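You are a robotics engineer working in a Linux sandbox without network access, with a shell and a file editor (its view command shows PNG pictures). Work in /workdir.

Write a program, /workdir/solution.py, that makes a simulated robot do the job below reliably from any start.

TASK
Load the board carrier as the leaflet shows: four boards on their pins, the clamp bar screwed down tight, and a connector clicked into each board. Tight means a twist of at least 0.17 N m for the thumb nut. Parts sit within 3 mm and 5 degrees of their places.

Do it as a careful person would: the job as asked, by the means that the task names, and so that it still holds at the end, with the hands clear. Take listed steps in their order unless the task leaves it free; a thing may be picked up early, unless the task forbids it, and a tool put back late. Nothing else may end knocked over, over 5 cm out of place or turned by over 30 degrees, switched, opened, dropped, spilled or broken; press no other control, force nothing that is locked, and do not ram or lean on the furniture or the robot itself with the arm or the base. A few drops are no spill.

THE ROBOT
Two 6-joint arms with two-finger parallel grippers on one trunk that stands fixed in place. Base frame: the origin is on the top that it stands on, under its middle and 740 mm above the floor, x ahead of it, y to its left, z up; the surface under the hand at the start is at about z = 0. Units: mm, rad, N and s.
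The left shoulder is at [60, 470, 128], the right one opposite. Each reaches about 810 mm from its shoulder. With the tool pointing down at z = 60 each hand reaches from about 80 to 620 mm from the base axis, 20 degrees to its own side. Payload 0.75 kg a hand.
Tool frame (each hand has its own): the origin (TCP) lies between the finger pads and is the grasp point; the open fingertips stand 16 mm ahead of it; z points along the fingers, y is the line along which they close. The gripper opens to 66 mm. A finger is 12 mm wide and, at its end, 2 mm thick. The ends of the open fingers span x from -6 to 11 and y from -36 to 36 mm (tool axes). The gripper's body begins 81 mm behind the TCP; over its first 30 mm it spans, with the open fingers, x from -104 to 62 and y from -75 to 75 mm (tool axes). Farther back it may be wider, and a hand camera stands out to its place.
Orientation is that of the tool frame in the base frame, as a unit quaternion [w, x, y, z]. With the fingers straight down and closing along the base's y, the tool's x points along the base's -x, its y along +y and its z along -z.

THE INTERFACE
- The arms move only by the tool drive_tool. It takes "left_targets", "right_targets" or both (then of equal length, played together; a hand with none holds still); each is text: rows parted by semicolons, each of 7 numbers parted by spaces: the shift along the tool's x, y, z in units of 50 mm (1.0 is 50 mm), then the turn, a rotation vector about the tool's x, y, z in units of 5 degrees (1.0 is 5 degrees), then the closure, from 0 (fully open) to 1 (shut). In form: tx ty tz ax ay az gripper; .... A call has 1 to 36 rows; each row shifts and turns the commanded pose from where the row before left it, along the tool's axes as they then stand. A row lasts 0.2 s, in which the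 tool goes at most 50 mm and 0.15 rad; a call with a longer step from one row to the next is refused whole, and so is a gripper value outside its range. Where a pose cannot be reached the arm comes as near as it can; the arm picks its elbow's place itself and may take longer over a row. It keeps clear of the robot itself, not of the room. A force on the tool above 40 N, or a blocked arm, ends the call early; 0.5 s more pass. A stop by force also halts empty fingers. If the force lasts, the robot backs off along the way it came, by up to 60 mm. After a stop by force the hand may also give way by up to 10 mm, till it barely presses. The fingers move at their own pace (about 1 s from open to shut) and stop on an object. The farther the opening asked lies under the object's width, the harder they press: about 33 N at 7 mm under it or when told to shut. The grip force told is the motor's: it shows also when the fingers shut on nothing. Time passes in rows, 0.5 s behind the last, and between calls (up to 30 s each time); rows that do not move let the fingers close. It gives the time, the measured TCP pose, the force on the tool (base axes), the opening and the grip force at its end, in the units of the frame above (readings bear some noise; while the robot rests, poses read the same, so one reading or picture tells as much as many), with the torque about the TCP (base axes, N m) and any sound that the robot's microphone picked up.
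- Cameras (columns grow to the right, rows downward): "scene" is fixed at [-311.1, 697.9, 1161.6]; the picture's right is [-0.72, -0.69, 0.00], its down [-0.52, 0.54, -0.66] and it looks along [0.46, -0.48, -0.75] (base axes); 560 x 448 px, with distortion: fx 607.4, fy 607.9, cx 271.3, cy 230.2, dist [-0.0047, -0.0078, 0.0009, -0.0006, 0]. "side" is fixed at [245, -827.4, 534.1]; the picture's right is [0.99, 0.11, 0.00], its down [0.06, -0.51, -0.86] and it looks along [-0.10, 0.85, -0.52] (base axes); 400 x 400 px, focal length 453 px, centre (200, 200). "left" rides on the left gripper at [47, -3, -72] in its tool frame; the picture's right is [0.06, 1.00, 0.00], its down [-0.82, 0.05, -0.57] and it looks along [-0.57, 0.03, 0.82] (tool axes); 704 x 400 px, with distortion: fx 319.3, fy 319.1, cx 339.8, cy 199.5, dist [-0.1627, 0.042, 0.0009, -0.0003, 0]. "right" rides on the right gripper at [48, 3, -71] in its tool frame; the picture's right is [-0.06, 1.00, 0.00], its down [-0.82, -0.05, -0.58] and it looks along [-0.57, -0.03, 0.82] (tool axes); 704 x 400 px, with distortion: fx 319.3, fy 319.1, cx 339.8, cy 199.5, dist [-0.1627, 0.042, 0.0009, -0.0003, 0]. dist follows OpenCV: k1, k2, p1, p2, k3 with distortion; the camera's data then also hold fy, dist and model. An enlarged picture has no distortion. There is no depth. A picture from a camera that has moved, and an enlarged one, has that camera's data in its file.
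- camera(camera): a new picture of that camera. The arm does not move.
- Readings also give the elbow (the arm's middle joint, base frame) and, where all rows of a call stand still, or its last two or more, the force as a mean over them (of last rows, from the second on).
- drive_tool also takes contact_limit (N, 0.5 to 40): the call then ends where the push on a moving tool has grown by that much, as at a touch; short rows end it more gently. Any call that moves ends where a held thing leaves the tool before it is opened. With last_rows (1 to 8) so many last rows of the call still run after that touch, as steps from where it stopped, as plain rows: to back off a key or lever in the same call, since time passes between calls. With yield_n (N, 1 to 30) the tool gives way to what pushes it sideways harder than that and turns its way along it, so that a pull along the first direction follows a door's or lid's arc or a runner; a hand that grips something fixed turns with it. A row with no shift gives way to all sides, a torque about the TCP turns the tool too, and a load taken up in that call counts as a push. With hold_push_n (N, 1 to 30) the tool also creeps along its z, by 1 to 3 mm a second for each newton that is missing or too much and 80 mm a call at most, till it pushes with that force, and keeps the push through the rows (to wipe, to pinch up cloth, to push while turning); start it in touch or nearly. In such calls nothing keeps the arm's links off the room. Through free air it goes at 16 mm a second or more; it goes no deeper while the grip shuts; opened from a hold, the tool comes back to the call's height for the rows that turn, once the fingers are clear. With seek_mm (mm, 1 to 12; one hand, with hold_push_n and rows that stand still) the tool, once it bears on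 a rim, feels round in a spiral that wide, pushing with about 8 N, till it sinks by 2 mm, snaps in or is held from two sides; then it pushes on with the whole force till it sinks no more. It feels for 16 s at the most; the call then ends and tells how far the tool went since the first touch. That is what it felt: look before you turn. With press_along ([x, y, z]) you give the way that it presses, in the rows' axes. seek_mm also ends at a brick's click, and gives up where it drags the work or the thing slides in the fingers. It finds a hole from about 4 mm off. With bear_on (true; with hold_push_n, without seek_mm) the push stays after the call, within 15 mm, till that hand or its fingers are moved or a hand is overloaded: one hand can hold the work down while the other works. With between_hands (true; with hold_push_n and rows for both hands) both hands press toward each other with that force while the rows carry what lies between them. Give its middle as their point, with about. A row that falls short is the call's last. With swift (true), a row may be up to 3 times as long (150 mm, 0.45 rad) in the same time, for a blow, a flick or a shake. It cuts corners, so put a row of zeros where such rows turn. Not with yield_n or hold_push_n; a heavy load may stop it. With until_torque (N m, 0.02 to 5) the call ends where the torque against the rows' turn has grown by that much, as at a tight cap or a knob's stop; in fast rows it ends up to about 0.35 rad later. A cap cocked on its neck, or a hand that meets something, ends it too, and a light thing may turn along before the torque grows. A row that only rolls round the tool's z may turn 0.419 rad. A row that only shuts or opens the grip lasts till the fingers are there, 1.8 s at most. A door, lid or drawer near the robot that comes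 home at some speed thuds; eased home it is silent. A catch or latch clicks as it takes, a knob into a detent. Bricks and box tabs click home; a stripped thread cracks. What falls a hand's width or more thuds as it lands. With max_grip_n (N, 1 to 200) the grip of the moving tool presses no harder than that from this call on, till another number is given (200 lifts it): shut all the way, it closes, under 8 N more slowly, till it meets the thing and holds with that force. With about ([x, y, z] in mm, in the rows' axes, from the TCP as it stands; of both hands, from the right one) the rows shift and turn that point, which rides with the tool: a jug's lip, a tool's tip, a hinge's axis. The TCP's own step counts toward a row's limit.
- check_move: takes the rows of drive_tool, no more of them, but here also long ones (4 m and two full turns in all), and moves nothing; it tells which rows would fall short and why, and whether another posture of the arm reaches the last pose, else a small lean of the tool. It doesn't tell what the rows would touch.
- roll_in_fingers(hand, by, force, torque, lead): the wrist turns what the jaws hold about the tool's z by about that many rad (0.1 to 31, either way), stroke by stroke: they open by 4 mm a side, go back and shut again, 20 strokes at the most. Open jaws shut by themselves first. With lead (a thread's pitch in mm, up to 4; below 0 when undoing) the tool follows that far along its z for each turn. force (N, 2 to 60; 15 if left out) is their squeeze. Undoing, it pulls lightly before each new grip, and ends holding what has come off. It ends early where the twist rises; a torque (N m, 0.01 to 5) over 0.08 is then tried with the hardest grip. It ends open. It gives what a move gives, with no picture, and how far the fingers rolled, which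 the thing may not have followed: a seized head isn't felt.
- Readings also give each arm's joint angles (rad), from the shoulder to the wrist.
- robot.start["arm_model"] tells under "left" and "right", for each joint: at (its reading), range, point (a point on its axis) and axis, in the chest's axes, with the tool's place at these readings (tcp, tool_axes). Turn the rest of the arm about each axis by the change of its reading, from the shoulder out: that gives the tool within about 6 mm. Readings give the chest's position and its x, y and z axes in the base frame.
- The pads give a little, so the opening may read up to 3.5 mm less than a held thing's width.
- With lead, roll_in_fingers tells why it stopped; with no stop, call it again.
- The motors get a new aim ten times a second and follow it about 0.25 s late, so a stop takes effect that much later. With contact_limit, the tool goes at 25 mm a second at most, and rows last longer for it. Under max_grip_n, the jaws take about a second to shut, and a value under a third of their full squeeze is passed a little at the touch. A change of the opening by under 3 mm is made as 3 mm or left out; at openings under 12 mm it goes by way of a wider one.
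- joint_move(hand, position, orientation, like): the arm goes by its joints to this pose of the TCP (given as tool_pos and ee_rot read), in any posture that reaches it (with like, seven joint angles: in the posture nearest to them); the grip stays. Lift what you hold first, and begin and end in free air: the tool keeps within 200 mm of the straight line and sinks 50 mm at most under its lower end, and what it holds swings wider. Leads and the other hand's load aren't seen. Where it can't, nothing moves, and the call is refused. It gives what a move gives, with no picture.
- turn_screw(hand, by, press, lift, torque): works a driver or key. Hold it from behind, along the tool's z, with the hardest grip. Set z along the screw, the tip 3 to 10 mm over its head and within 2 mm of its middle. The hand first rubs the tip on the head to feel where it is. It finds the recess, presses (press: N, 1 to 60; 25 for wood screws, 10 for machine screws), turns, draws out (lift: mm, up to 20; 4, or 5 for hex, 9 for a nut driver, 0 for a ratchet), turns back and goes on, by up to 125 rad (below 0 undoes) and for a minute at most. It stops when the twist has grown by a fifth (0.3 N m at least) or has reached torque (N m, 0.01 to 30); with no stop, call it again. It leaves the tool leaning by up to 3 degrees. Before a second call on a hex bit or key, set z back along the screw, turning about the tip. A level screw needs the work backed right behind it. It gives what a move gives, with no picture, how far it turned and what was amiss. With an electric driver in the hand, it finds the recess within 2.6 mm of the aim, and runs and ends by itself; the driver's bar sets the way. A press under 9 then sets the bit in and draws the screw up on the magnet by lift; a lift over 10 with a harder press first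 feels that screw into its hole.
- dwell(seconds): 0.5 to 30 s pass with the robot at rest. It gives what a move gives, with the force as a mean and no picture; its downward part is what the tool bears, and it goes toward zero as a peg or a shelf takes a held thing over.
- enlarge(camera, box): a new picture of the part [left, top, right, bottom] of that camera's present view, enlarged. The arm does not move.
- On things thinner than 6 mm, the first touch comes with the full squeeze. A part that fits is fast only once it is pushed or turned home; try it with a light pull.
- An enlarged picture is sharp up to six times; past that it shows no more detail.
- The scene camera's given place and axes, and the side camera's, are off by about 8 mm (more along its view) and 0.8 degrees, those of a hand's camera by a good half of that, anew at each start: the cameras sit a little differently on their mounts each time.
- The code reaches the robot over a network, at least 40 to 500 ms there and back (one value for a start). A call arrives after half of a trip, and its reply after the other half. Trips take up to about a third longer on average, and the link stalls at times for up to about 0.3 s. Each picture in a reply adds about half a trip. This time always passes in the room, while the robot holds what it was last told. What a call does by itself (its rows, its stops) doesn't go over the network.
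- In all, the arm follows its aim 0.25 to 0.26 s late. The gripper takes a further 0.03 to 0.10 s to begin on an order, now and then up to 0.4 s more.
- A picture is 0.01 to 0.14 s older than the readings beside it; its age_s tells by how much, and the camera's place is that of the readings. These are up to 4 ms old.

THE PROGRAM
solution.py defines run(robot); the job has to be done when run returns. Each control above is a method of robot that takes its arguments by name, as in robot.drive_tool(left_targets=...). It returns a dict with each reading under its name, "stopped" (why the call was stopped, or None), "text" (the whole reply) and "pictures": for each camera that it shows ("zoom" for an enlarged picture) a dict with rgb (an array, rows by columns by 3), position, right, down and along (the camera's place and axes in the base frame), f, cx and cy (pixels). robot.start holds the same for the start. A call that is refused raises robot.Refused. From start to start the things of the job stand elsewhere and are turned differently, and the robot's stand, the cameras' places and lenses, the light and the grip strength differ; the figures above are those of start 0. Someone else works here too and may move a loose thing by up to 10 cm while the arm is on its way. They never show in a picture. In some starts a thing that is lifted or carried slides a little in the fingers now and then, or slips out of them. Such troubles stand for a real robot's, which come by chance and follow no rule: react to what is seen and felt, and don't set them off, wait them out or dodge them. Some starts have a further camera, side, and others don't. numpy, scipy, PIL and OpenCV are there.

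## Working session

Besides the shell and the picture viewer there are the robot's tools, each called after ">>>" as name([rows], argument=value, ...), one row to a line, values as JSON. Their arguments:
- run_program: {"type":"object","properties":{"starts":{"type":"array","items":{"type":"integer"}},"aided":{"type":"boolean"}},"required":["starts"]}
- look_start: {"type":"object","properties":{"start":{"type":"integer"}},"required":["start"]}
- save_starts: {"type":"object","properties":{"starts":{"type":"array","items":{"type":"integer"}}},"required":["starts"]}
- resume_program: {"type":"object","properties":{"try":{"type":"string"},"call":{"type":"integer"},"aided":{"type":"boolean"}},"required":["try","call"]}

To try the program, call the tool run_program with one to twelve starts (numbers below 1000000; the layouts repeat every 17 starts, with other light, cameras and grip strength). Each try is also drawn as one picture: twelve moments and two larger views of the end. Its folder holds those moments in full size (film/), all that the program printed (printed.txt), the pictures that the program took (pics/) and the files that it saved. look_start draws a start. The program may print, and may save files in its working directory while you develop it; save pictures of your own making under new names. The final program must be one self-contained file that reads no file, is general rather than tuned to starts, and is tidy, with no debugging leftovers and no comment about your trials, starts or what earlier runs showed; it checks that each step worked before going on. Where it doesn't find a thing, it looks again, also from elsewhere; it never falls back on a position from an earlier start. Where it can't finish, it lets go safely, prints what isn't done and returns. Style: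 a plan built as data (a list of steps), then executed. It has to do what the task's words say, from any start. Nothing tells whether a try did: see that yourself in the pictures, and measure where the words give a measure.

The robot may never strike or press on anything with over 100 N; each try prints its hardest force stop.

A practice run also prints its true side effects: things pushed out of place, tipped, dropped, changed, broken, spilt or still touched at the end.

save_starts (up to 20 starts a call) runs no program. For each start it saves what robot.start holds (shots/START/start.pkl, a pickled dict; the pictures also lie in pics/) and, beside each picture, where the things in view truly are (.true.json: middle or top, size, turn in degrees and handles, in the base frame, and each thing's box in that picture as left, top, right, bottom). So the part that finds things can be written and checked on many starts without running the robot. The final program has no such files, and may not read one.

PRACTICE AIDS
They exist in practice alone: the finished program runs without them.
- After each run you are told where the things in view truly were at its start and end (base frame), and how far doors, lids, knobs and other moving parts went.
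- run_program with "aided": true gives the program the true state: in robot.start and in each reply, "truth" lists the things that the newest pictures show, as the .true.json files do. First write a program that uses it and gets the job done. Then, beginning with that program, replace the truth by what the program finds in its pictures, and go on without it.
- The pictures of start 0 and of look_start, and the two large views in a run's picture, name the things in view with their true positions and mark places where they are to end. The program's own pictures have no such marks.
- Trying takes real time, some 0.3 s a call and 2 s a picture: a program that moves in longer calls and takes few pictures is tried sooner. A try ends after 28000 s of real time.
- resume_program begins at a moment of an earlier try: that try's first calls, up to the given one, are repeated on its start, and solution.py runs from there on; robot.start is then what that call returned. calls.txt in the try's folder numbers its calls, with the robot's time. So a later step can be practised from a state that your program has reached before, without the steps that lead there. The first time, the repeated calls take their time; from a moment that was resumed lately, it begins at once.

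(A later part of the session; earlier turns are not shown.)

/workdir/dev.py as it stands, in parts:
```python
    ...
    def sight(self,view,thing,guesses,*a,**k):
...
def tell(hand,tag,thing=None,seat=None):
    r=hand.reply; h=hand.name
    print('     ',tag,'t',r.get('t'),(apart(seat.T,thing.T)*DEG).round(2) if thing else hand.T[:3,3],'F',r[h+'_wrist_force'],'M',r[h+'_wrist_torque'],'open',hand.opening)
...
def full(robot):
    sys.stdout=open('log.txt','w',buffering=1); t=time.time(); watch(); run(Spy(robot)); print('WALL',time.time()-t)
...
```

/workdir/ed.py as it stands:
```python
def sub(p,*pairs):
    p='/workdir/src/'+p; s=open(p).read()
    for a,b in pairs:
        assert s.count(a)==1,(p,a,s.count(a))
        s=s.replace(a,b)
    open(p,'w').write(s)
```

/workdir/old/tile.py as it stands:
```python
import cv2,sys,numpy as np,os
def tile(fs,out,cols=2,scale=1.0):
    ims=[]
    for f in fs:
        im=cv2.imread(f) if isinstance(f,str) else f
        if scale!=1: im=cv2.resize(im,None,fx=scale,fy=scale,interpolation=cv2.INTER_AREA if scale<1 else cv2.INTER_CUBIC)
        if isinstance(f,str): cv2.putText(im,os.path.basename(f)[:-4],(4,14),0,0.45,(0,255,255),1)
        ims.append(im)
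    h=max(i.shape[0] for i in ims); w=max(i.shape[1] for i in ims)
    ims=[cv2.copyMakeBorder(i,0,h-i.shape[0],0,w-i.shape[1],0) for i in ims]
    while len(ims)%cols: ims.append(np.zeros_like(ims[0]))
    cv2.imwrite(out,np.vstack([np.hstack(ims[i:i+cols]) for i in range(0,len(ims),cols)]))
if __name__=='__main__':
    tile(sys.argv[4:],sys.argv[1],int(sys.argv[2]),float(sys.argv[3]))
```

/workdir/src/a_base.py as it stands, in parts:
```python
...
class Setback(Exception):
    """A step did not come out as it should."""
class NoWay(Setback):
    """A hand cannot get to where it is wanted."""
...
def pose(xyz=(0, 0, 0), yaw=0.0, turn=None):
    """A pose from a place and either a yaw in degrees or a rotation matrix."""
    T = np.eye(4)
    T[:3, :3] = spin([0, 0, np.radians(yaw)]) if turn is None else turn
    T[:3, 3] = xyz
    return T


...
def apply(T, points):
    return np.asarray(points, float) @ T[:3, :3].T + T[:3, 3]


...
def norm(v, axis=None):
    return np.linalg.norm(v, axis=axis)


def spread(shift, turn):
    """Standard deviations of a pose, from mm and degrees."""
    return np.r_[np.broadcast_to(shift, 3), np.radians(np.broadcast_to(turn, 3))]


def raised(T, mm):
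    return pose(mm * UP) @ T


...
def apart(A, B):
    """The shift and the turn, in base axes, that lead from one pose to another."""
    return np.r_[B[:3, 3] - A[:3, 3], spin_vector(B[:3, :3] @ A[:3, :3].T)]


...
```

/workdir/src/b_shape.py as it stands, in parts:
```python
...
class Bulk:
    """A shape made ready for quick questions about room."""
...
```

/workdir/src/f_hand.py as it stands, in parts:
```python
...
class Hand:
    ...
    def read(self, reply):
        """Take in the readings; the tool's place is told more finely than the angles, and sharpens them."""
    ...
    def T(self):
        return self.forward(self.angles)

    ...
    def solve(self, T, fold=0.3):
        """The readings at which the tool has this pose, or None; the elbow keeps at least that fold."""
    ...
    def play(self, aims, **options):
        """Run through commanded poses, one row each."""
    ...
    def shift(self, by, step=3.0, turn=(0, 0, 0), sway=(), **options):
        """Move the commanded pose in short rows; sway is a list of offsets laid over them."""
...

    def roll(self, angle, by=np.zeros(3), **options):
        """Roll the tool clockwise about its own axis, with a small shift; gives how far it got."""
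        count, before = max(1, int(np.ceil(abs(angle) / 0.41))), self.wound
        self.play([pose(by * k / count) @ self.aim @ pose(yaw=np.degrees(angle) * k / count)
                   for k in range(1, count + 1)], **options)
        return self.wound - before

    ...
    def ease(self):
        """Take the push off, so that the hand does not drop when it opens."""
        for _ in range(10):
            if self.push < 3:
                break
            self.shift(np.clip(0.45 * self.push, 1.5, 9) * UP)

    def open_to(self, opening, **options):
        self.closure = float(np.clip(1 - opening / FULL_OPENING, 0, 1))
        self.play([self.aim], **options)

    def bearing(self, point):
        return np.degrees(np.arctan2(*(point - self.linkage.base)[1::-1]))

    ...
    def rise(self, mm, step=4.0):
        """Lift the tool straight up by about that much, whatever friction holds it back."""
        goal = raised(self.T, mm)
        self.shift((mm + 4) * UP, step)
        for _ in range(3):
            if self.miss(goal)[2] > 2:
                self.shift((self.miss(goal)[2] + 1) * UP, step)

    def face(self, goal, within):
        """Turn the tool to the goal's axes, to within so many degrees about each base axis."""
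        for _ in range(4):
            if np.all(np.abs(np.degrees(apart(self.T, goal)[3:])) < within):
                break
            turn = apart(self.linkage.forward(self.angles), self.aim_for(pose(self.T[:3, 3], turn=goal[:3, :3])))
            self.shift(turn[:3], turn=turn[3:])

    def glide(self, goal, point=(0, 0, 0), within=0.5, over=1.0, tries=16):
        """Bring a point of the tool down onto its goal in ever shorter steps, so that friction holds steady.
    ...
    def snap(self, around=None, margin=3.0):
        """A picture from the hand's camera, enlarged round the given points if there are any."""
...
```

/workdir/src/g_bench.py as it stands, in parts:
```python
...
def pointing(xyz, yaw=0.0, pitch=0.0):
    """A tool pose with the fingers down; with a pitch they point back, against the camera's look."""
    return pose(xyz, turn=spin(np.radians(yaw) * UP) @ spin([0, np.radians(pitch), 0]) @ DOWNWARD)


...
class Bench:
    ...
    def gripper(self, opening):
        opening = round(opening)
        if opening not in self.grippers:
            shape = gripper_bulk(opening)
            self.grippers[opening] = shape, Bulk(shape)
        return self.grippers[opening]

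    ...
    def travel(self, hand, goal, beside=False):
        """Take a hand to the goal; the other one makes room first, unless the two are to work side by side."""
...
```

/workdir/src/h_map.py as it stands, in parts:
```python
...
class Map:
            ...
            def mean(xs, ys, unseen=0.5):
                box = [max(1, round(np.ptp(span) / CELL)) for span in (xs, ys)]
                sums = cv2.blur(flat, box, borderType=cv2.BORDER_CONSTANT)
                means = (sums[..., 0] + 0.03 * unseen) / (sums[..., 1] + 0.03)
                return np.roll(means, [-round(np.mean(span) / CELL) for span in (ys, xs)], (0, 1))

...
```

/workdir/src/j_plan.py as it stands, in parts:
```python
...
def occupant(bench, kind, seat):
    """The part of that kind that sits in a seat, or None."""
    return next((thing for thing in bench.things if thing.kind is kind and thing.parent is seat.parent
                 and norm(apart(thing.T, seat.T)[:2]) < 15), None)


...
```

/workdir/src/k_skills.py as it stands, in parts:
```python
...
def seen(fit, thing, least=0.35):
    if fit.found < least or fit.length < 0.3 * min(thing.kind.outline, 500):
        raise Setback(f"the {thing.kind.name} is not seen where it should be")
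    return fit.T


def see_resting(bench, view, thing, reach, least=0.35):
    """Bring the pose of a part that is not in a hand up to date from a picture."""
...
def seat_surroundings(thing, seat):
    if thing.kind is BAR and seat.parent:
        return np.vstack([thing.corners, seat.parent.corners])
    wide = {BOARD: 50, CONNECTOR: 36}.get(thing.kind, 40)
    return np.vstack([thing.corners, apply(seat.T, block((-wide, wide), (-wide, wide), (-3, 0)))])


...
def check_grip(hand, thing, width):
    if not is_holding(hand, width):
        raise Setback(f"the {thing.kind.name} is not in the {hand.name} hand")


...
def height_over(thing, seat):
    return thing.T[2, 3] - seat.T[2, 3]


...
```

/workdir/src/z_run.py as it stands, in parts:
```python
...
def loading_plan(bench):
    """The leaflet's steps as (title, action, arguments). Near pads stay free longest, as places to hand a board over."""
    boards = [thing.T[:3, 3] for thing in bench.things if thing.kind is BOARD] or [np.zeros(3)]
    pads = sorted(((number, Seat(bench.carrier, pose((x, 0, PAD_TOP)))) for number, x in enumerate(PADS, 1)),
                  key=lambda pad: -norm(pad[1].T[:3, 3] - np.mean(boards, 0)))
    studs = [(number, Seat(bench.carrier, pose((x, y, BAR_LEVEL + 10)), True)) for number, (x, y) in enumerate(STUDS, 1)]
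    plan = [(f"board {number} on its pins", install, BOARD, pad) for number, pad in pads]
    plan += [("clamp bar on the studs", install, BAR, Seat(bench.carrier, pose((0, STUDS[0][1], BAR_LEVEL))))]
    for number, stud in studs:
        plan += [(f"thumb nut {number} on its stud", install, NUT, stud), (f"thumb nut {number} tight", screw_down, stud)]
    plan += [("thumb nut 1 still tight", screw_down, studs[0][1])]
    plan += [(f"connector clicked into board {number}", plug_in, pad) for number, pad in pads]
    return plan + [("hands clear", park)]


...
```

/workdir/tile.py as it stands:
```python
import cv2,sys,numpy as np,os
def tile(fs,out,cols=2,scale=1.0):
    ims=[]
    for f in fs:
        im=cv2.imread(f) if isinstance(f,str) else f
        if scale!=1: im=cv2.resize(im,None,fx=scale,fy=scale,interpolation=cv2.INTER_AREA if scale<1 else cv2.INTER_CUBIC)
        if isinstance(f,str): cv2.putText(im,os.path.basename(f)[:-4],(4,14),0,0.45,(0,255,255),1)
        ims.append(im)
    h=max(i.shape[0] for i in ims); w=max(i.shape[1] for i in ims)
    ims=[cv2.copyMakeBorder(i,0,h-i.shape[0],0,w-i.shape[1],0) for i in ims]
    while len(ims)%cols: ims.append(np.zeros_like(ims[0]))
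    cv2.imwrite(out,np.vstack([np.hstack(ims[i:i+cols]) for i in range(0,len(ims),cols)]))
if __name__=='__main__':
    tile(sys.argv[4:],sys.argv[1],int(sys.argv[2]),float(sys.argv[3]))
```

View /workdir/runs/027_start22/film.png

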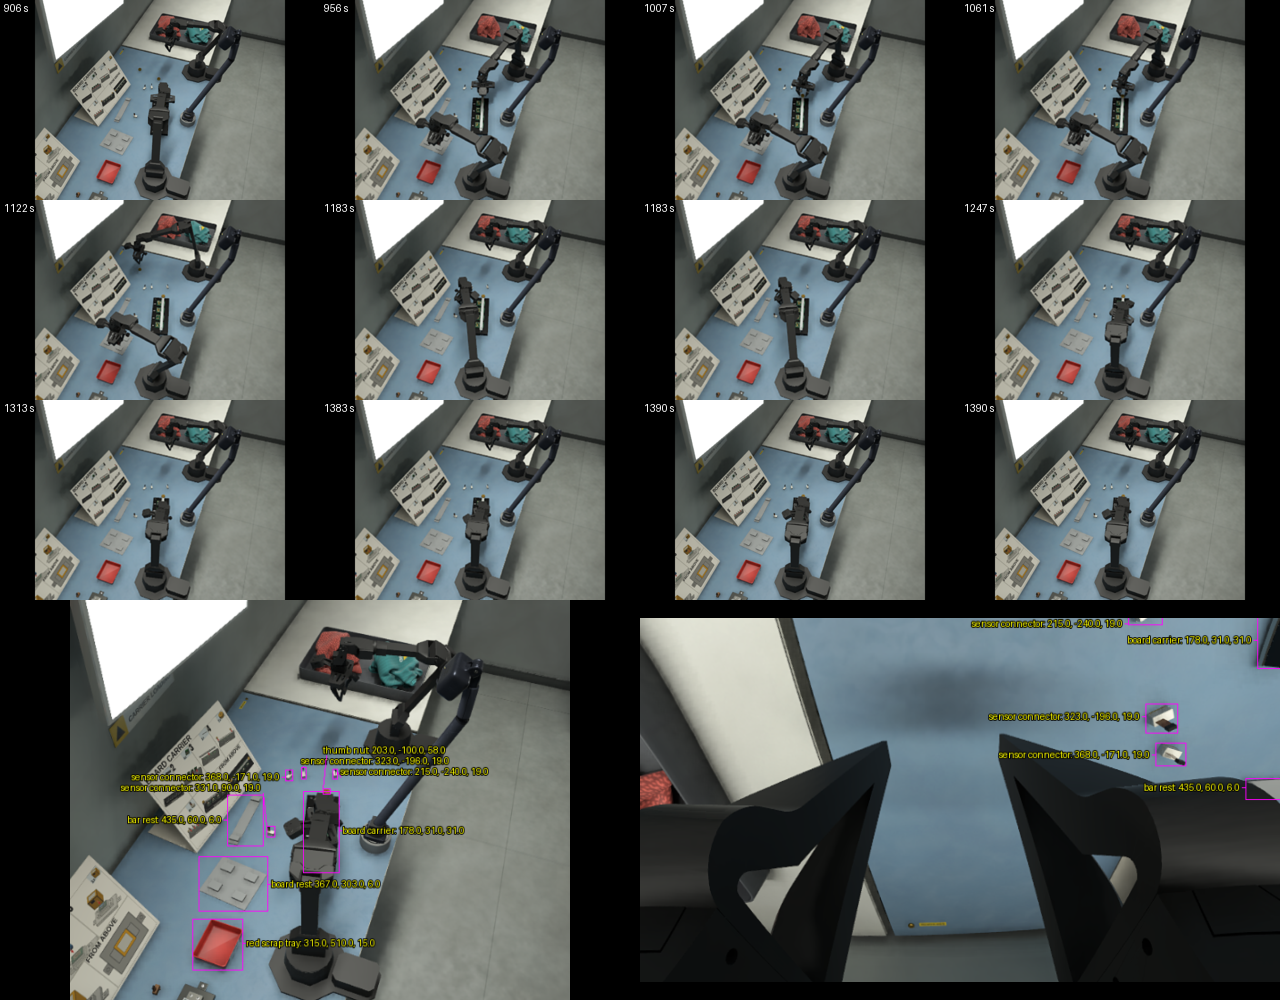

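```bash
cd /workdir; cat > src/l_nuts.py <<'EOF'


# ---------------------------------------------------------------- screwing a nut down

TIGHT, PITCH, NUT_HOME = 0.17, 1.0, SPACER_TOP + 8
NUT_WIDTH, NUT_GRIP_HEIGHT = 24, 20.5


def stroke_room(bench, hand, place):
    """The widest sweep of an upright tool over a place: the yaw at which it starts, and its length in rad."""
    angles = hand.solve(pointing(place, hand.bearing(place)), 0.4)
    if angles is None:
        return 0.0, 0.0
    room = Bulk(bench.robot_bulk + bench.leaflets)
    yaws = hand.bearing(place) + np.degrees(hand.linkage.sense * angles[5] - WRIST_RANGE * np.linspace(-1, 1, 27))
    free = [room.gap(bench.gripper(36)[1], pointing(place, yaw), 12) >= 12 for yaw in yaws]
    runs = [[yaw for yaw, _ in run] for ok, run in itertools.groupby(zip(yaws, free), lambda pair: pair[1]) if ok]
    best = max(runs, key=len, default=[0.0])
    return best[0], np.radians(best[0] - best[-1])


def see_nut(bench, hand, nut, seat):
    """Measure the carrier and how high a nut stands on its stud."""
    view = hand.snap(seat_surroundings(nut, seat), 4)
    see_resting(bench, view, bench.carrier, 12)
    guesses = [raised(seat.T, mm) for mm in (-1.5, 1, 3.5, 6)]
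    fit = bench.sight(view, nut, guesses, spread((0.5, 0.5, 3), 0.5), 1.5, 0.3)
    nut.put(raised(seat.T, apart(seat.T, seen(fit, nut))[2]), bench.carrier)


def reach_nut(bench, nut, seat):
    """Put open fingers round a nut on its stud; gives the hand and the angles between which its wrist may turn."""
    place = apply(nut.T, NUT_GRIP_HEIGHT * UP)
    options = [(hand, *stroke_room(bench, hand, place)) for hand in bench.hands]
    options = [option for option in options if option[2] > 1.2]
    if not options:
        raise NoWay("neither hand has room to turn the nut")
    hand, yaw, sweep = max(options, key=lambda option: option[2] - norm(place - option[0].linkage.base) / 50)
    hand.open_to(44)
    bench.travel(hand, pointing(place + 35 * UP, yaw))
    see_nut(bench, hand, nut, seat)
    hand.open_to(36)
    goal = pointing(apply(nut.T, NUT_GRIP_HEIGHT * UP), yaw)
    hand.face(goal, (0.7, 0.7, 3))
    hand.glide(goal, within=1, over=1.5)
    hand.shift(2 * UP)
    return hand, hand.wound, hand.wound + sweep


def take_nut(hand, nut, start, off_centre):
    """Roll the open fingers back, centre them and shut them; the pads' middle lies a little along the tool's x."""
    if abs(start - hand.wound) > 0.1:
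        hand.ease()
        hand.open_to(36)
        hand.roll(start - hand.wound)
    for _ in range(6):
        miss = apply(nut.T, 9 * UP) - apply(hand.T, (off_centre, 0, NUT_GRIP_HEIGHT - 9))
        miss[2] *= not -3 < miss[2] < 1.5 + nut.T[2, 3] - NUT_HOME
        if norm(miss) < 1.2:
            break
        hand.shift(0.8 * miss)
    tell(hand, f'take {miss}')  # DEV
    hand.open_to(0)
    check_grip(hand, nut, NUT_WIDTH)


def leave_nut(bench, hand, nut, seat):
    hand.roll(-0.04)
    hand.ease()
    hand.open_to(40)
    hand.rise(35)
    see_nut(bench, hand, nut, seat)


def stroke(bench, hand, nut, angle):
    """Turn a held nut while it runs freely; says whether it met resistance."""
    sunk = hand.roll(angle, until_torque=0.12) / 2 / np.pi * PITCH
    nut.put(raised(nut.T, -min(sunk, max(0.0, nut.T[2, 3] - NUT_HOME))), bench.carrier)
    tell(hand, f'stroke {sunk:.2f} {nut.T[2, 3]:.1f} {truenut(bench, nut)}')  # DEV
    return bool(hand.reply["stopped"]) or hand.torque > 0.14


def run_down(bench, seat):
    """Run a nut down till it is just over the bar; one that is tightened alone would lift the bar's other end."""
    nut = occupant(bench, NUT, seat)
    hand, start, end = reach_nut(bench, nut, seat)
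    while height_over(nut, seat) > 0.4:
        take_nut(hand, nut, start, 0.5)
        if stroke(bench, hand, nut, min(end - start, height_over(nut, seat) / PITCH * 2 * np.pi)):
            break
    leave_nut(bench, hand, nut, seat)
    tell(hand, f'nut at {nut.T[2, 3]:.1f}')  # DEV
    if height_over(nut, seat) > 1.5:
        raise Setback("the nut does not run down its stud")


def nip_up(bench, hand, nut):
    """Turn a held nut on in short rolls; gives the twists that they took."""
    twists = []
    while len(twists) < 7 and min(twists[-2:], default=0) < TIGHT + 0.13:
        hand.roll(0.15)
        twists.append(hand.torque - 0.03)
        tell(hand, f'nip {twists[-1]:.2f} {truenut(bench, nut)}')  # DEV
    return twists


def tighten(bench, seat):
    """Turn a nut on till the twist is well over what is asked, or grows no more because the pads slide."""
    nut = occupant(bench, NUT, seat)
    hand, start, end = reach_nut(bench, nut, seat)
    reached, resists = [0.0], False
    for _ in range(14):
        take_nut(hand, nut, start, 2.0 if resists else 0.5)
        if resists:
            reached.append(np.mean(nip_up(bench, hand, nut)[-3:]))
            if reached[-1] > TIGHT + 0.1 or (len(reached) > 3 and reached[-1] > TIGHT and reached[-1] < reached[-3] + 0.01):
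                break
        resists = reached[-1] > 0.1 or stroke(bench, hand, nut, end - hand.wound)
    leave_nut(bench, hand, nut, seat)
    tell(hand, f'nut at {nut.T[2, 3]:.1f} twist {np.round(reached, 2)}')  # DEV
    if reached[-1] < TIGHT or height_over(nut, seat) > 1.5:
        raise Setback("the nut is not screwed down tight")
EOF
cat >> dev.py <<'EOF'
def truenut(bench,nut):
    c=[t for t in bench.robot.truth if 'thumb' in t['name'] and norm(nut.T[:2,3]-t['centre'][:2])<30]
    return (c[0]['yaw'],c[0]['foot_top_z'][0]) if c else None
EOF
python - <<'EOF'
from ed import sub
sub('z_run.py',('''(f"thumb nut {number} tight", screw_down, stud)]
    plan += [("thumb nut 1 still tight", screw_down, studs[0][1])]
''','''(f"thumb nut {number} run down", run_down, stud)]
    plan += [(f"thumb nut {number} {state}", tighten, stud) for state in ("tight", "still tight") for number, stud in studs[::-1]]
'''))
sub('f_hand.py',('''    def roll(self, angle, by=np.zeros(3), **options):
        """Roll the tool clockwise about its own axis, with a small shift; gives how far it got."""
        count, before = max(1, int(np.ceil(abs(angle) / 0.41))), self.wound
        self.play([pose(by * k / count) @ self.aim @ pose(yaw=np.degrees(angle) * k / count)
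                   for k in range(1, count + 1)], **options)
''','''    def roll(self, angle, **options):
        """Roll the tool clockwise about its own axis; gives how far it got."""
        count, before = max(1, int(np.ceil(abs(angle) / 0.41))), self.wound
        self.play([self.aim @ pose(yaw=np.degrees(angle) * k / count) for k in range(1, count + 1)], **options)
'''))
import dev
EOF
```

```text
(no output)
```

>>> resume_program(try="018_start22", call=462, aided=true)

```text
start 22: the program crashed; ended at 1435 s after 307 calls; force stops 0; side effects: carrier nut2 is still touched; picture: runs/028_start22/film.png
truly, at the start (base frame, mm): board carrier middle [180.0, 32.0, 31.0], turned 107.0 degrees; sensor board middle [328.0, 344.0, 17.0], turned -94.0 degrees; sensor board middle [321.0, 270.0, 17.0], turned -99.0 degrees; sensor board middle [412.0, 336.0, 17.0], turned -97.0 degrees; sensor board middle [405.0, 262.0, 17.0], turned -93.0 degrees; clamp bar middle [435.0, 60.0, 17.0], turned -89.0 degrees; sensor connector middle [215.0, -240.0, 19.0], turned -57.0 degrees; sensor connector middle [368.0, -171.0, 19.0], turned 73.0 degrees; sensor connector middle [331.0, 90.0, 19.0], turned -177.0 degrees; sensor connector middle [323.0, -196.0, 19.0], turned 116.0 degrees; thumb nut middle [303.0, -297.0, 7.0], turned -32.0 degrees; thumb nut middle [473.0, -343.0, 7.0], turned 115.0 degrees; bar rest middle [435.0, 60.0, 6.0], turned -89.0 degrees; board rest middle [367.0, 303.0, 6.0], turned -96.0 degrees; carrier leaflet middle [595.0, 25.0, 133.0], turned -96.0 degrees; red scrap tray middle [315.0, 510.0, 15.0], turned -90.0 degrees
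truly, at the end (base frame, mm): board carrier middle [180.0, 34.0, 31.0], turned 106.0 degrees; sensor board middle [172.0, 62.0, 37.0], turned 106.0 degrees; sensor board middle [205.0, -53.0, 37.0], turned 106.0 degrees; sensor board middle [155.0, 120.0, 37.0], turned 106.0 degrees; sensor board middle [189.0, 4.0, 37.0], turned 106.0 degrees; clamp bar middle [168.0, 29.0, 47.0], turned 106.0 degrees; sensor connector middle [215.0, -240.0, 19.0], turned -57.0 degrees; sensor connector middle [368.0, -171.0, 19.0], turned 73.0 degrees; sensor connector middle [331.0, 90.0, 19.0], turned -177.0 degrees; sensor connector middle [323.0, -196.0, 19.0], turned 116.0 degrees; thumb nut middle [205.0, -97.0, 59.0], turned 50.0 degrees; thumb nut middle [132.0, 157.0, 59.0], turned -145.0 degrees; board rest middle [367.0, 303.0, 6.0], turned -96.0 degrees; bar rest middle [435.0, 60.0, 6.0], turned -89.0 degrees; red scrap tray middle [315.0, 510.0, 15.0], turned -90.0 degrees
Traceback (most recent call last):
  File "solution.py", line 11, in run
    print(carry_out(b,loading_plan(b),lambda b:1/0))
          ~~~~~~~~~^^^^^^^^^^^^^^^^^^^^^^^^^^^^^^^^
  File "/workdir/src/z_run.py", line 63, in carry_out
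    prepare_retry(bench)
    ~~~~~~~~~~~~~^^^^^^^
  File "solution.py", line 11, in <lambda>
    print(carry_out(b,loading_plan(b),lambda b:1/0))
                                               ~^~
ZeroDivisionError: division by zero
```

```bash
cd /workdir; grep -vE "^ *[0-9]+ (see_|inspect|sight_)|lower|^CK|until_torque" runs/028_start22/log.txt | sed -E 's/ F \[/ F[/; s/ t [0-9.]+ / /' | cut -c1-150 | tail -190
```

```text
done: board 1 on its pins
done: board 4 on its pins
done: board 2 on its pins
done: board 3 on its pins
done: clamp bar on the studs
== nut right 24 0 0.0 True 462
      lined [-0.75 -0.86 12.22  0.65  0.05  0.16] F[-1.8, -4.2, -1.5] M [0.07, 0.0, 0.02] open 21.6
      looked [ 0.04 -0.02  5.44 -0.21 -0.11  0.04] F[-1.7, -4.7, 11.1] M [-0.25, 0.12, 0.01] open 21.6
      seated [ 0.34  0.37  5.74 -0.37  0.69 -0.15] F[-0.2, 0.4, -3.3] M [0.1, 0.0, 0.0] open 39.7
done: thumb nut 1 on its stud
      take [-0.97 -0.58  0.  ] [209.37 -96.41  77.04] F[0.4, 0.2, 1.3] M [0.01, 0.01, 0.01] open 35.7
      stroke 0.83 56.4 (68.0, 57.0) [208.86 -95.21  75.6 ] F[1.9, 3.8, 0.0] M [0.02, 0.01, -0.02] open 21.6
      take [0.09 0.6  0.  ] [208.34 -97.5   74.54] F[0.7, 2.9, 0.8] M [-0.09, 0.01, 0.0] open 35.7
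      stroke 0.83 55.6 (130.0, 56.0) [208.65 -98.18  73.91] F[1.0, -0.3, 1.8] M [0.1, 0.08, -0.02] open 23.1
      take [0.46 0.98 0.  ] [207.98 -97.84  74.28] F[-0.5, -3.8, -2.1] M [0.11, -0.08, 0.0] open 36.1
      stroke 0.83 54.7 (-155.0, 55.0) [208.75 -97.77  74.39] F[-2.3, -6.2, 1.1] M [0.04, 0.0, 0.04] open 21.6
      take [-0.81 -0.78  0.  ] [209.23 -96.08  74.96] F[-1.2, -0.8, 0.7] M [-0.1, -0.02, 0.02] open 35.7
      stroke 0.83 53.9 (-101.0, 54.0) [208.42 -94.89  74.28] F[-0.2, -0.3, 0.7] M [-0.06, 0.06, 0.04] open 22.1
      take [ 0.08 -0.56  0.  ] [208.37 -96.3   73.34] F[1.1, 2.8, 1.4] M [-0.12, -0.01, 0.03] open 35.9
      stroke 0.83 53.1 (-37.0, 53.0) [208.56 -96.7   72.65] F[0.9, 4.0, -0.4] M [-0.01, 0.08, 0.04] open 23.1
      take [-0.2   0.82  0.  ] [208.68 -97.65  72.69] F[-0.1, -1.3, -0.9] M [0.1, -0.02, 0.0] open 36.1
      stroke 0.83 52.3 (27.0, 53.0) [208.76 -97.4   72.35] F[-0.3, -1.8, 0.1] M [0.01, -0.08, 0.05] open 21.6
      take [ 0.6   0.59 -0.  ] [207.88 -97.41  73.07] F[-1.4, -2.8, -1.1] M [0.11, -0.01, -0.02] open 35.7
      stroke 0.60 51.7 (170.0, 52.0) [209.37 -96.85  72.82] F[1.7, 0.3, -0.2] M [0.17, -0.13, 0.05] open 23.1
      nut at 51.6 [206.95 -97.15 109.21] F[-0.5, 1.2, -2.7] M [0.13, -0.03, 0.02] open 40.1
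done: thumb nut 1 run down
== nut right 24 0 0.0 False 551
      lined [ 0.04  0.43  2.79 -0.39  0.46 -0.17] F[1.3, -0.4, 1.9] M [-0.08, 0.06, -0.02] open 21.6
      seated [-0.06 -0.18 -1.51 -0.14  0.    0.24] F[0.3, 1.2, -3.5] M [0.11, -0.05, -0.02] open 39.7
== nut left 24 0 0.0 True 580
      lined [-0.09  0.26 11.08 -0.62 -0.19 -0.31] F[0.8, -1.6, 1.9] M [0.13, -0.01, -0.07] open 23.1
      looked [ 0.04  0.38  5.39  1.45 -0.43 -0.56] F[-0.9, 5.4, 11.8] M [0.25, -0.02, -0.11] open 22.5
      seated [-0.57  0.77  3.63 -0.5  -0.64 -0.23] F[-0.5, 0.0, -3.7] M [-0.15, 0.0, 0.04] open 39.7
done: thumb nut 2 on its stud
      take [0.24 0.12 0.  ] [129.06 156.56  78.62] F[-0.2, -0.8, 0.2] M [-0.14, -0.07, -0.01] open 35.7
      stroke 0.83 57.8 (-69.0, 57.0) [129.03 156.99  77.99] F[-0.1, -2.1, -0.1] M [0.03, -0.08, 0.05] open 21.6
      take [-0.45  0.2  -0.  ] [129.81 156.43  78.38] F[-1.7, 4.4, -1.3] M [-0.09, -0.09, 0.0] open 35.7
      stroke 0.83 57.0 (-7.0, 56.0) [129.16 157.17  77.67] F[-1.2, 3.2, 0.0] M [0.14, -0.07, -0.01] open 23.3
      take [-1.06  0.17 -0.  ] [130.4  156.42  78.04] F[-1.1, 2.6, -0.1] M [-0.07, 0.02, 0.03] open 36.3
      stroke 0.83 56.1 (64.0, 55.0) [129.59 156.33  77.44] F[-0.6, 0.4, -0.3] M [-0.06, -0.11, 0.05] open 21.6
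      take [-1.19  0.08 -0.  ] [130.54 156.46  77.59] F[-0.1, 0.6, -0.7] M [-0.01, -0.03, 0.02] open 35.7
      stroke 0.83 55.3 (126.0, 54.0) [129.11 156.83  77.16] F[-2.4, 2.2, 3.3] M [0.29, -0.11, 0.0] open 23.1
      take [-0.66  0.38 -0.  ] [130.   156.16  78.19] F[0.3, 0.0, -0.3] M [-0.05, 0.06, 0.01] open 36.1
      stroke 0.83 54.5 (-160.0, 54.0) [129.98 156.06  77.76] F[0.7, -4.2, -1.6] M [0.08, -0.1, -0.01] open 21.6
      take [-0.16  0.49 -0.  ] [129.52 156.1   77.95] F[0.2, -1.7, 0.3] M [0.13, 0.05, 0.02] open 35.7
      stroke 0.49 54.0 (23.0, 53.0) [129.12 158.77  76.95] F[-0.5, 4.7, 4.5] M [0.22, -0.02, 0.07] open 22.9
      nut at 53.3 [130.16 156.41 112.08] F[0.5, -1.6, -3.4] M [-0.14, -0.01, 0.01] open 39.9
done: thumb nut 2 run down
      take [-0.21 -0.17 -0.  ] [129.23 157.06  75.01] F[0.5, 0.0, 0.6] M [-0.12, 0.01, -0.01] open 35.7
      stroke 0.83 53.4 (87.0, 52.0) [128.59 157.53  74.22] F[-0.1, -1.6, -0.5] M [0.04, 0.11, -0.02] open 23.3
      take [-0.04  0.23  0.  ] [129.07 156.6   73.37] F[-0.7, 3.3, 0.4] M [-0.03, 0.02, 0.0] open 36.3
      stroke 0.56 52.9 (-109.0, 52.0) [129.48 158.35  72.6 ] F[-0.7, 1.8, -0.4] M [-0.11, -0.07, -0.15] open 21.6
      take [0.7 0.2 0. ] [128.91 157.88  72.58] F[-1.7, -0.1, 0.9] M [0.0, -0.07, 0.0] open 35.7
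      nip 0.10 (-113.0, 52.0) [128.93 157.89  72.45] F[-0.3, -1.0, 0.5] M [0.06, -0.03, 0.13] open 23.3
      nip -0.05 (-114.0, 52.0) [129.14 158.32  72.48] F[0.2, -0.1, -1.1] M [-0.09, -0.05, -0.02] open 22.7
      nip 0.12 (-114.0, 52.0) [129.52 158.37  72.5 ] F[1.0, -0.4, 0.3] M [0.0, -0.09, 0.15] open 21.6
      nip 0.18 (-121.0, 52.0) [129.97 158.44  72.55] F[-0.4, -0.6, 0.1] M [-0.06, -0.12, 0.21] open 21.6
      nip 0.26 (-128.0, 52.0) [130.05 158.27  72.57] F[0.8, -2.7, 3.0] M [0.14, 0.04, 0.29] open 21.6
      nip 0.27 (-136.0, 52.0) [130.14 158.04  72.54] F[0.2, -1.3, 0.5] M [0.1, -0.02, 0.3] open 21.6
      nip 0.35 (-144.0, 52.0) [130.18 157.55  72.6 ] F[-0.4, -1.3, -0.2] M [0.02, -0.01, 0.38] open 21.6
      nut at 52.5 twist [0.   0.29] [130.61 159.4  107.88] F[0.1, -0.1, -2.5] M [-0.15, 0.01, 0.03] open 39.7
done: thumb nut 2 tight
      take [0.36 0.21 0.  ] [207.67 -97.54  70.93] F[0.6, 1.4, 1.0] M [0.06, 0.0, -0.01] open 35.7
      stroke 0.15 51.7 (135.0, 52.0) [205.07 -95.79  70.75] F[-0.6, -1.5, 4.6] M [-0.01, -0.19, -0.09] open 21.8
      take [-0.28 -0.97  0.  ] [207.09 -97.18  70.89] F[2.3, 4.7, -0.2] M [-0.1, 0.05, -0.04] open 35.7
      nip 0.10 (135.0, 52.0) [207.26 -97.6   70.39] F[2.7, 4.2, -0.5] M [-0.08, 0.01, 0.13] open 21.6
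      nip 0.17 (127.0, 52.0) [207.17 -97.43  70.37] F[1.9, 4.4, -0.9] M [-0.14, 0.0, 0.2] open 21.6
      nip 0.17 (119.0, 52.0) [207.09 -97.32  70.44] F[2.3, 4.2, -0.4] M [-0.11, 0.05, 0.2] open 21.6
      nip 0.16 (111.0, 52.0) [206.98 -97.14  70.53] F[1.6, 5.0, -2.0] M [-0.02, 0.12, 0.19] open 21.6
      nip 0.16 (103.0, 52.0) [207.02 -96.85  70.44] F[2.6, 5.5, 0.1] M [-0.02, 0.14, 0.19] open 21.6
      nip 0.21 (94.0, 52.0) [207.11 -96.66  70.27] F[2.2, 5.9, -1.1] M [0.0, 0.18, 0.24] open 21.6
      nip 0.26 (86.0, 52.0) [206.56 -96.68  70.2 ] F[1.9, 2.9, -3.5] M [0.17, -0.13, 0.29] open 21.6
      take [0.05 0.53 0.  ] [206.77 -98.6   70.71] F[-0.1, -1.4, -0.2] M [0.05, 0.01, 0.0] open 35.7
      nip -0.03 (86.0, 52.0) [206.03 -97.98  70.83] F[0.8, 0.4, -0.2] M [0.06, 0.0, 0.0] open 22.1
      nip 0.26 (83.0, 52.0) [205.81 -97.79  70.93] F[0.1, 0.4, 0.1] M [-0.03, 0.02, 0.29] open 21.8
      nip 0.26 (75.0, 52.0) [206.   -97.57  70.84] F[0.4, 0.0, 0.1] M [-0.07, 0.05, 0.29] open 21.6
      nip 0.29 (67.0, 52.0) [206.02 -97.26  70.84] F[0.7, 2.3, 0.5] M [-0.07, 0.06, 0.32] open 21.6
      nip 0.31 (59.0, 52.0) [206.11 -97.09  70.85] F[1.3, 2.8, 0.0] M [-0.08, 0.04, 0.34] open 21.6
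      nip 0.36 (51.0, 52.0) [206.15 -96.88  70.77] F[2.1, 4.4, -0.7] M [0.07, 0.1, 0.39] open 21.6
      nut at 51.2 twist [0.   0.21 0.32] [206.26 -99.29 106.86] F[-0.2, 0.5, -2.2] M [0.1, -0.02, 0.01] open 39.7
done: thumb nut 1 tight
      take [ 0.75  0.12 -0.  ] [127.95 156.48  73.91] F[-0.2, -0.4, 0.3] M [-0.14, -0.05, 0.0] open 35.7
      stroke 0.05 52.5 (-145.0, 52.0) [124.37 152.98  74.95] F[-1.2, -10.4, -8.1] M [0.03, 0.12, -0.22] open 19.9
      take [-0.25  0.74 -0.  ] [129.49 157.24  74.32] F[0.0, -3.5, 0.4] M [0.01, -0.05, -0.01] open 35.9
      nip 0.01 (-145.0, 52.0) [128.88 157.79  73.7 ] F[-0.6, -0.7, -0.4] M [-0.13, -0.08, 0.04] open 21.8
      nip 0.28 (-145.0, 52.0) [129.05 157.8   73.62] F[-1.3, -2.2, 1.6] M [-0.01, 0.0, 0.31] open 21.6
      nip 0.31 (-145.0, 52.0) [128.42 157.    73.66] F[-1.2, -4.2, 0.2] M [-0.06, -0.02, 0.34] open 22.3
      nip 0.03 (-145.0, 52.0) [125.95 156.18  73.85] F[-2.3, -4.5, 0.3] M [-0.23, -0.03, 0.06] open 21.6
      nip 0.10 (-145.0, 52.0) [124.15 156.28  73.71] F[-2.2, -4.9, 2.1] M [-0.19, -0.05, 0.13] open 20.6
      nip 0.23 (-145.0, 52.0) [122.39 156.28  73.78] F[-4.6, -4.1, -0.2] M [-0.26, -0.04, 0.26] open 20.2
      nip -0.07 (-145.0, 52.0) [117.17 156.99  74.07] F[-5.3, -6.0, 2.4] M [-0.11, -0.13, -0.04] open 12.0
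      stroke 0.13 52.3 (-145.0, 52.0) [114.48 163.41  74.2 ] F[0.4, 1.5, 2.7] M [-0.1, 0.03, 0.02] open 0.0
   [768] drive_tool {} stopped=stopped in row 6 (left hand): the arm was blocked (hand on something outside); the commanded pose is now the measured o
setback at 'thumb nut 2 still tight': the left hand was stopped: stopped in row 6 (left hand): the arm was blocked (hand on something outside); the co
   TRACE play:77 < shift:102 < take_nut:61 < tighten:113 < carry_out:65
   TRUTH [('d carrier', [180.0, 34.0, 31.0], 106.0, [0.0, 63.0]), ('sor board', [172.0, 62.0, 37.0], 106.0, [32.0, 42.0]), ('sor board', [205.0, -53.0
```

```bash
cd /workdir; python - <<'EOF'
from ed import sub
s=open('src/l_nuts.py').read()
i=s.index('def nip_up')
s=s[:i]+'''def nip_up(bench, hand, nut):
    """Turn a held nut on in short rolls, unless the pads begin to slide off it; gives the highest twist that held."""
    gripped, twists = hand.T, [0.0, 0.0]
    while len(twists) < 11 and min(twists[-2:]) < WELL_TIGHT and norm(apart(gripped, hand.T)[:2]) < 2:
        hand.roll(0.15)
        twists.append(hand.torque - WRIST_FRICTION)
        tell(hand, f'nip {twists[-1]:.2f} {truenut(bench, nut)}')  # DEV
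    return max(map(min, twists, twists[1:]))


def tighten(bench, seat):
    """Turn a nut on till the twist is well over what is asked, or as high as the pads hold on several grips."""
    nut = occupant(bench, NUT, seat)
    hand, start, end = reach_nut(bench, nut, seat)
    reached, resists = [0.0], False
    for _ in range(14):
        take_nut(hand, nut, start, 2.0 if resists else 0.5)
        if resists:
            reached.append(nip_up(bench, hand, nut))
            resists = reached[-1] > 0.08
        else:
            resists = stroke(bench, hand, nut, end - start, 0.16)
        if max(reached) >= WELL_TIGHT or sum(twist >= TIGHT for twist in reached) == 4:
            break
    leave_nut(bench, hand, nut, seat)
    tell(hand, f'nut at {nut.T[2, 3]:.1f} twist {np.round(reached, 2)}')  # DEV
    if max(reached) < TIGHT or height_over(nut, seat) > 2:
        raise Setback("the nut is not screwed down tight")
'''
open('src/l_nuts.py','w').write(s)
sub('l_nuts.py',('''TIGHT, PITCH, NUT_HOME = 0.17, 1.0, SPACER_TOP + 8
NUT_WIDTH, NUT_GRIP_HEIGHT = 24, 20.5
''','''TIGHT, WELL_TIGHT, WRIST_FRICTION = 0.17, 0.25, 0.03
PITCH, NUT_HOME, NUT_WIDTH, NUT_GRIP_HEIGHT = 1.0, SPACER_TOP + 8, 24, 20.5
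'''),('''    if abs(start - hand.wound) > 0.1:
''','''    if hand.closure == 1:
'''),('''        if norm(miss) < 1.2:
            break
''','''        if norm(miss) < 1.2:
            break
        if norm(miss) > 10:
            raise Setback("the fingers are off the nut")
'''),('''def stroke(bench, hand, nut, angle):''','''def stroke(bench, hand, nut, angle, step=0.41):'''),
('hand.roll(angle, until_torque=0.12)','hand.roll(angle, step, until_torque=0.12)'),
('''    while height_over(nut, seat) > 0.4:
        take_nut(hand, nut, start, 0.5)
        if stroke(bench, hand, nut, min(end - start, height_over(nut, seat) / PITCH * 2 * np.pi)):
''','''    while height_over(nut, seat) > 0.6:
        take_nut(hand, nut, start, 0.5)
        if stroke(bench, hand, nut, min(end - start, (height_over(nut, seat) - 0.3) / PITCH * 2 * np.pi)):
'''),('if height_over(nut, seat) > 1.5:\n        raise Setback("the nut does not run','if height_over(nut, seat) > 2.5:\n        raise Setback("the nut does not run'))
sub('f_hand.py',('def roll(self, angle, **options):','def roll(self, angle, step=0.41, **options):'),('abs(angle) / 0.41)','abs(angle) / step)'))
sub('z_run.py',('''(f"thumb nut {number} {state}", tighten, stud) for state in ("tight", "still tight") for number, stud in studs[::-1]]''','''(f"thumb nut {number} tight", tighten, stud) for number, stud in studs[::-1]]'''))
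import dev
EOF
cat > solution.py <<'EOF'
import sys; sys.path.insert(0,'/workdir'); import dev
def run(robot): dev.full(robot)
EOF
cat > lg.sh <<'EOF'
#!/bin/bash
# short log: lg.sh RUNDIR
grep -vE "^ *[0-9]+ (see_|inspect|sight_|look_)|lower|^CK|until_torque|take \[|stroke |nip " runs/$1/log.txt | sed -E 's/ M \[[^]]*\]//; s/ +/ /g' | cut -c1-${2:-170}
EOF
chmod +x lg.sh
```

```text
(no output)
```

>>> run_program(starts=[18,36,37,38], aided=true)

```text
start 18: the program ran to its end; ended at 1491 s after 787 calls; force stops 0; side effects: none; picture: runs/029_start18/film.png
truly, at the start (base frame, mm): board carrier middle [302.0, -3.0, 31.0], turned -93.0 degrees; sensor board middle [251.0, 310.0, 17.0], turned -91.0 degrees; sensor board middle [247.0, 237.0, 17.0], turned -96.0 degrees; sensor board middle [335.0, 306.0, 17.0], turned -94.0 degrees; sensor board middle [331.0, 232.0, 17.0], turned -90.0 degrees; clamp bar middle [429.0, -47.0, 17.0], turned -89.0 degrees; sensor connector middle [257.0, -264.0, 19.0], turned 126.0 degrees; sensor connector middle [175.0, -45.0, 19.0], turned 115.0 degrees; sensor connector middle [360.0, -296.0, 19.0], turned -72.0 degrees; sensor connector middle [359.0, -253.0, 19.0], turned -89.0 degrees; thumb nut middle [187.0, 103.0, 7.0], turned -153.0 degrees; thumb nut middle [173.0, -247.0, 7.0], turned 109.0 degrees; bar rest middle [429.0, -47.0, 6.0], turned -89.0 degrees; board rest middle [291.0, 271.0, 6.0], turned -93.0 degrees; carrier leaflet middle [612.0, -90.0, 133.0], turned -92.0 degrees; red scrap tray middle [315.0, 460.0, 15.0], turned -90.0 degrees
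truly, at the end (base frame, mm): board carrier middle [300.0, -2.0, 31.0], turned -93.0 degrees; sensor board middle [305.0, 88.0, 37.0], turned -93.0 degrees; sensor board middle [299.0, -32.0, 37.0], turned -93.0 degrees; sensor board middle [302.0, 28.0, 37.0], turned -93.0 degrees; sensor board middle [296.0, -92.0, 37.0], turned -93.0 degrees; clamp bar middle [313.0, -3.0, 47.0], turned 87.0 degrees; sensor connector middle [284.0, -31.0, 53.0], turned -92.0 degrees; sensor connector middle [281.0, -91.0, 53.0], turned -93.0 degrees; sensor connector middle [287.0, 29.0, 53.0], turned -93.0 degrees; sensor connector middle [290.0, 89.0, 53.0], turned -93.0 degrees; thumb nut middle [318.0, 129.0, 59.0], turned 135.0 degrees; thumb nut middle [306.0, -135.0, 59.0], turned -114.0 degrees; red scrap tray middle [315.0, 460.0, 15.0], turned -90.0 degrees; board rest middle [291.0, 272.0, 6.0], turned -93.0 degrees; scorched sensor plug middle [414.0, 630.0, 19.0], turned -84.0 degrees; sensor unit leaflet middle [603.0, 660.0, 133.0], turned -90.0 degrees

start 36: the program ran to its end; ended at 949 s after 487 calls; force stops 1, the hardest at 43 N; side effects: none; picture: runs/029_start36/film.png
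truly, at the start (base frame, mm): board carrier middle [323.0, -3.0, 31.0], turned -88.0 degrees; sensor board middle [317.0, 314.0, 17.0], turned -80.0 degrees; sensor board middle [327.0, 240.0, 17.0], turned -85.0 degrees; sensor board middle [400.0, 325.0, 17.0], turned -83.0 degrees; sensor board middle [410.0, 252.0, 17.0], turned -79.0 degrees; clamp bar middle [420.0, -20.0, 17.0], turned -90.0 degrees; sensor connector middle [409.0, -214.0, 19.0], turned 149.0 degrees; sensor connector middle [137.0, -61.0, 19.0], turned 16.0 degrees; sensor connector middle [358.0, -291.0, 19.0], turned -84.0 degrees; sensor connector middle [188.0, -106.0, 19.0], turned 136.0 degrees; thumb nut middle [478.0, -299.0, 7.0], turned 3.0 degrees; thumb nut middle [481.0, -62.0, 7.0], turned -142.0 degrees; board rest middle [364.0, 283.0, 6.0], turned -82.0 degrees; carrier leaflet middle [616.0, 74.0, 133.0], turned -91.0 degrees; bar rest middle [420.0, -20.0, 6.0], turned -90.0 degrees; red scrap tray middle [315.0, 460.0, 15.0], turned -90.0 degrees
truly, at the end (base frame, mm): board carrier middle [326.0, -31.0, 31.0], turned -91.0 degrees; sensor board middle [327.0, -1.0, 37.0], turned -91.0 degrees; sensor board middle [325.0, -121.0, 37.0], turned -91.0 degrees; sensor board middle [328.0, 59.0, 37.0], turned -91.0 degrees; sensor board middle [326.0, -61.0, 37.0], turned -91.0 degrees; clamp bar middle [406.0, -12.0, 26.0], turned -60.0 degrees; sensor connector middle [409.0, -214.0, 19.0], turned 149.0 degrees; sensor connector middle [137.0, -61.0, 19.0], turned 16.0 degrees; sensor connector middle [358.0, -291.0, 19.0], turned -84.0 degrees; sensor connector middle [188.0, -106.0, 19.0], turned 136.0 degrees; thumb nut middle [478.0, -299.0, 7.0], turned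 3.0 degrees; thumb nut middle [481.0, -62.0, 7.0], turned -142.0 degrees; red scrap tray middle [315.0, 460.0, 15.0], turned -90.0 degrees; board rest middle [364.0, 283.0, 6.0], turned -82.0 degrees; sensor unit leaflet middle [604.0, 660.0, 133.0], turned -90.0 degrees

start 37: the program ran to its end; ended at 1617 s after 711 calls; force stops 0; side effects: none; picture: runs/029_start37/film.png
truly, at the start (base frame, mm): board carrier middle [245.0, -33.0, 31.0], turned 79.0 degrees; sensor board middle [203.0, 278.0, 17.0], turned -66.0 degrees; sensor board middle [231.0, 209.0, 17.0], turned -71.0 degrees; sensor board middle [281.0, 309.0, 17.0], turned -69.0 degrees; sensor board middle [309.0, 241.0, 17.0], turned -65.0 degrees; clamp bar middle [423.0, -2.0, 17.0], turned -90.0 degrees; sensor connector middle [272.0, -241.0, 19.0], turned -125.0 degrees; sensor connector middle [126.0, -260.0, 19.0], turned -7.0 degrees; sensor connector middle [473.0, 7.0, 19.0], turned -138.0 degrees; sensor connector middle [135.0, -305.0, 19.0], turned -62.0 degrees; thumb nut middle [369.0, 37.0, 7.0], turned -28.0 degrees; thumb nut middle [335.0, -284.0, 7.0], turned 60.0 degrees; bar rest middle [423.0, -2.0, 6.0], turned -90.0 degrees; carrier leaflet middle [609.0, 16.0, 133.0], turned -88.0 degrees; board rest middle [256.0, 259.0, 6.0], turned -68.0 degrees
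truly, at the end (base frame, mm): board carrier middle [245.0, -33.0, 31.0], turned 79.0 degrees; sensor board middle [251.0, -3.0, 37.0], turned 79.0 degrees; sensor board middle [239.0, -62.0, 37.0], turned 78.0 degrees; sensor board middle [262.0, 55.0, 37.0], turned 79.0 degrees; sensor board middle [227.0, -121.0, 37.0], turned 78.0 degrees; clamp bar middle [233.0, -30.0, 47.0], turned 79.0 degrees; sensor connector middle [242.0, -124.0, 53.0], turned 78.0 degrees; sensor connector middle [254.0, -65.0, 53.0], turned 78.0 degrees; sensor connector middle [473.0, 7.0, 19.0], turned -138.0 degrees; sensor connector middle [135.0, -304.0, 19.0], turned -62.0 degrees; thumb nut middle [260.0, 99.0, 59.0], turned 34.0 degrees; thumb nut middle [207.0, -160.0, 59.0], turned -120.0 degrees; red scrap tray middle [315.0, 460.0, 15.0], turned -90.0 degrees; board rest middle [256.0, 259.0, 6.0], turned -68.0 degrees; scorched sensor plug middle [414.0, 630.0, 19.0], turned -84.0 degrees; sensor unit leaflet middle [603.0, 660.0, 133.0], turned -90.0 degrees

start 38: the program ran to its end; ended at 1502 s after 595 calls; force stops 0; side effects: none; picture: runs/029_start38/film.png
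truly, at the start (base frame, mm): board carrier middle [249.0, 14.0, 31.0], turned -98.0 degrees; sensor board middle [228.0, 356.0, 17.0], turned -76.0 degrees; sensor board middle [243.0, 284.0, 17.0], turned -81.0 degrees; sensor board middle [310.0, 374.0, 17.0], turned -79.0 degrees; sensor board middle [325.0, 302.0, 17.0], turned -75.0 degrees; clamp bar middle [365.0, 2.0, 17.0], turned -88.0 degrees; sensor connector middle [112.0, -175.0, 19.0], turned 25.0 degrees; sensor connector middle [251.0, -310.0, 19.0], turned 148.0 degrees; sensor connector middle [428.0, -264.0, 19.0], turned -170.0 degrees; sensor connector middle [117.0, -280.0, 19.0], turned 169.0 degrees; thumb nut middle [421.0, -82.0, 7.0], turned 91.0 degrees; thumb nut middle [235.0, -175.0, 7.0], turned -28.0 degrees; bar rest middle [365.0, 2.0, 6.0], turned -88.0 degrees; carrier leaflet middle [560.0, 53.0, 133.0], turned -86.0 degrees; board rest middle [277.0, 329.0, 6.0], turned -78.0 degrees; red scrap tray middle [265.0, 510.0, 15.0], turned -90.0 degrees
truly, at the end (base frame, mm): board carrier middle [249.0, 14.0, 31.0], turned -98.0 degrees; sensor board middle [253.0, 43.0, 37.0], turned -98.0 degrees; sensor board middle [238.0, -76.0, 37.0], turned -98.0 degrees; sensor board middle [261.0, 103.0, 37.0], turned -98.0 degrees; sensor board middle [246.0, -16.0, 37.0], turned -98.0 degrees; clamp bar middle [261.0, 13.0, 47.0], turned -98.0 degrees; sensor connector middle [112.0, -175.0, 19.0], turned 25.0 degrees; sensor connector middle [251.0, -310.0, 19.0], turned 148.0 degrees; sensor connector middle [428.0, -264.0, 19.0], turned -170.0 degrees; sensor connector middle [117.0, -280.0, 19.0], turned 169.0 degrees; thumb nut middle [421.0, -82.0, 7.0], turned 91.0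 degrees; thumb nut middle [235.0, -175.0, 7.0], turned -28.0 degrees; red scrap tray middle [265.0, 510.0, 15.0], turned -90.0 degrees; board rest middle [277.0, 329.0, 6.0], turned -78.0 degrees; scorched sensor plug middle [364.0, 680.0, 19.0], turned -84.0 degrees; sensor unit leaflet middle [553.0, 710.0, 133.0], turned -90.0 degrees
```

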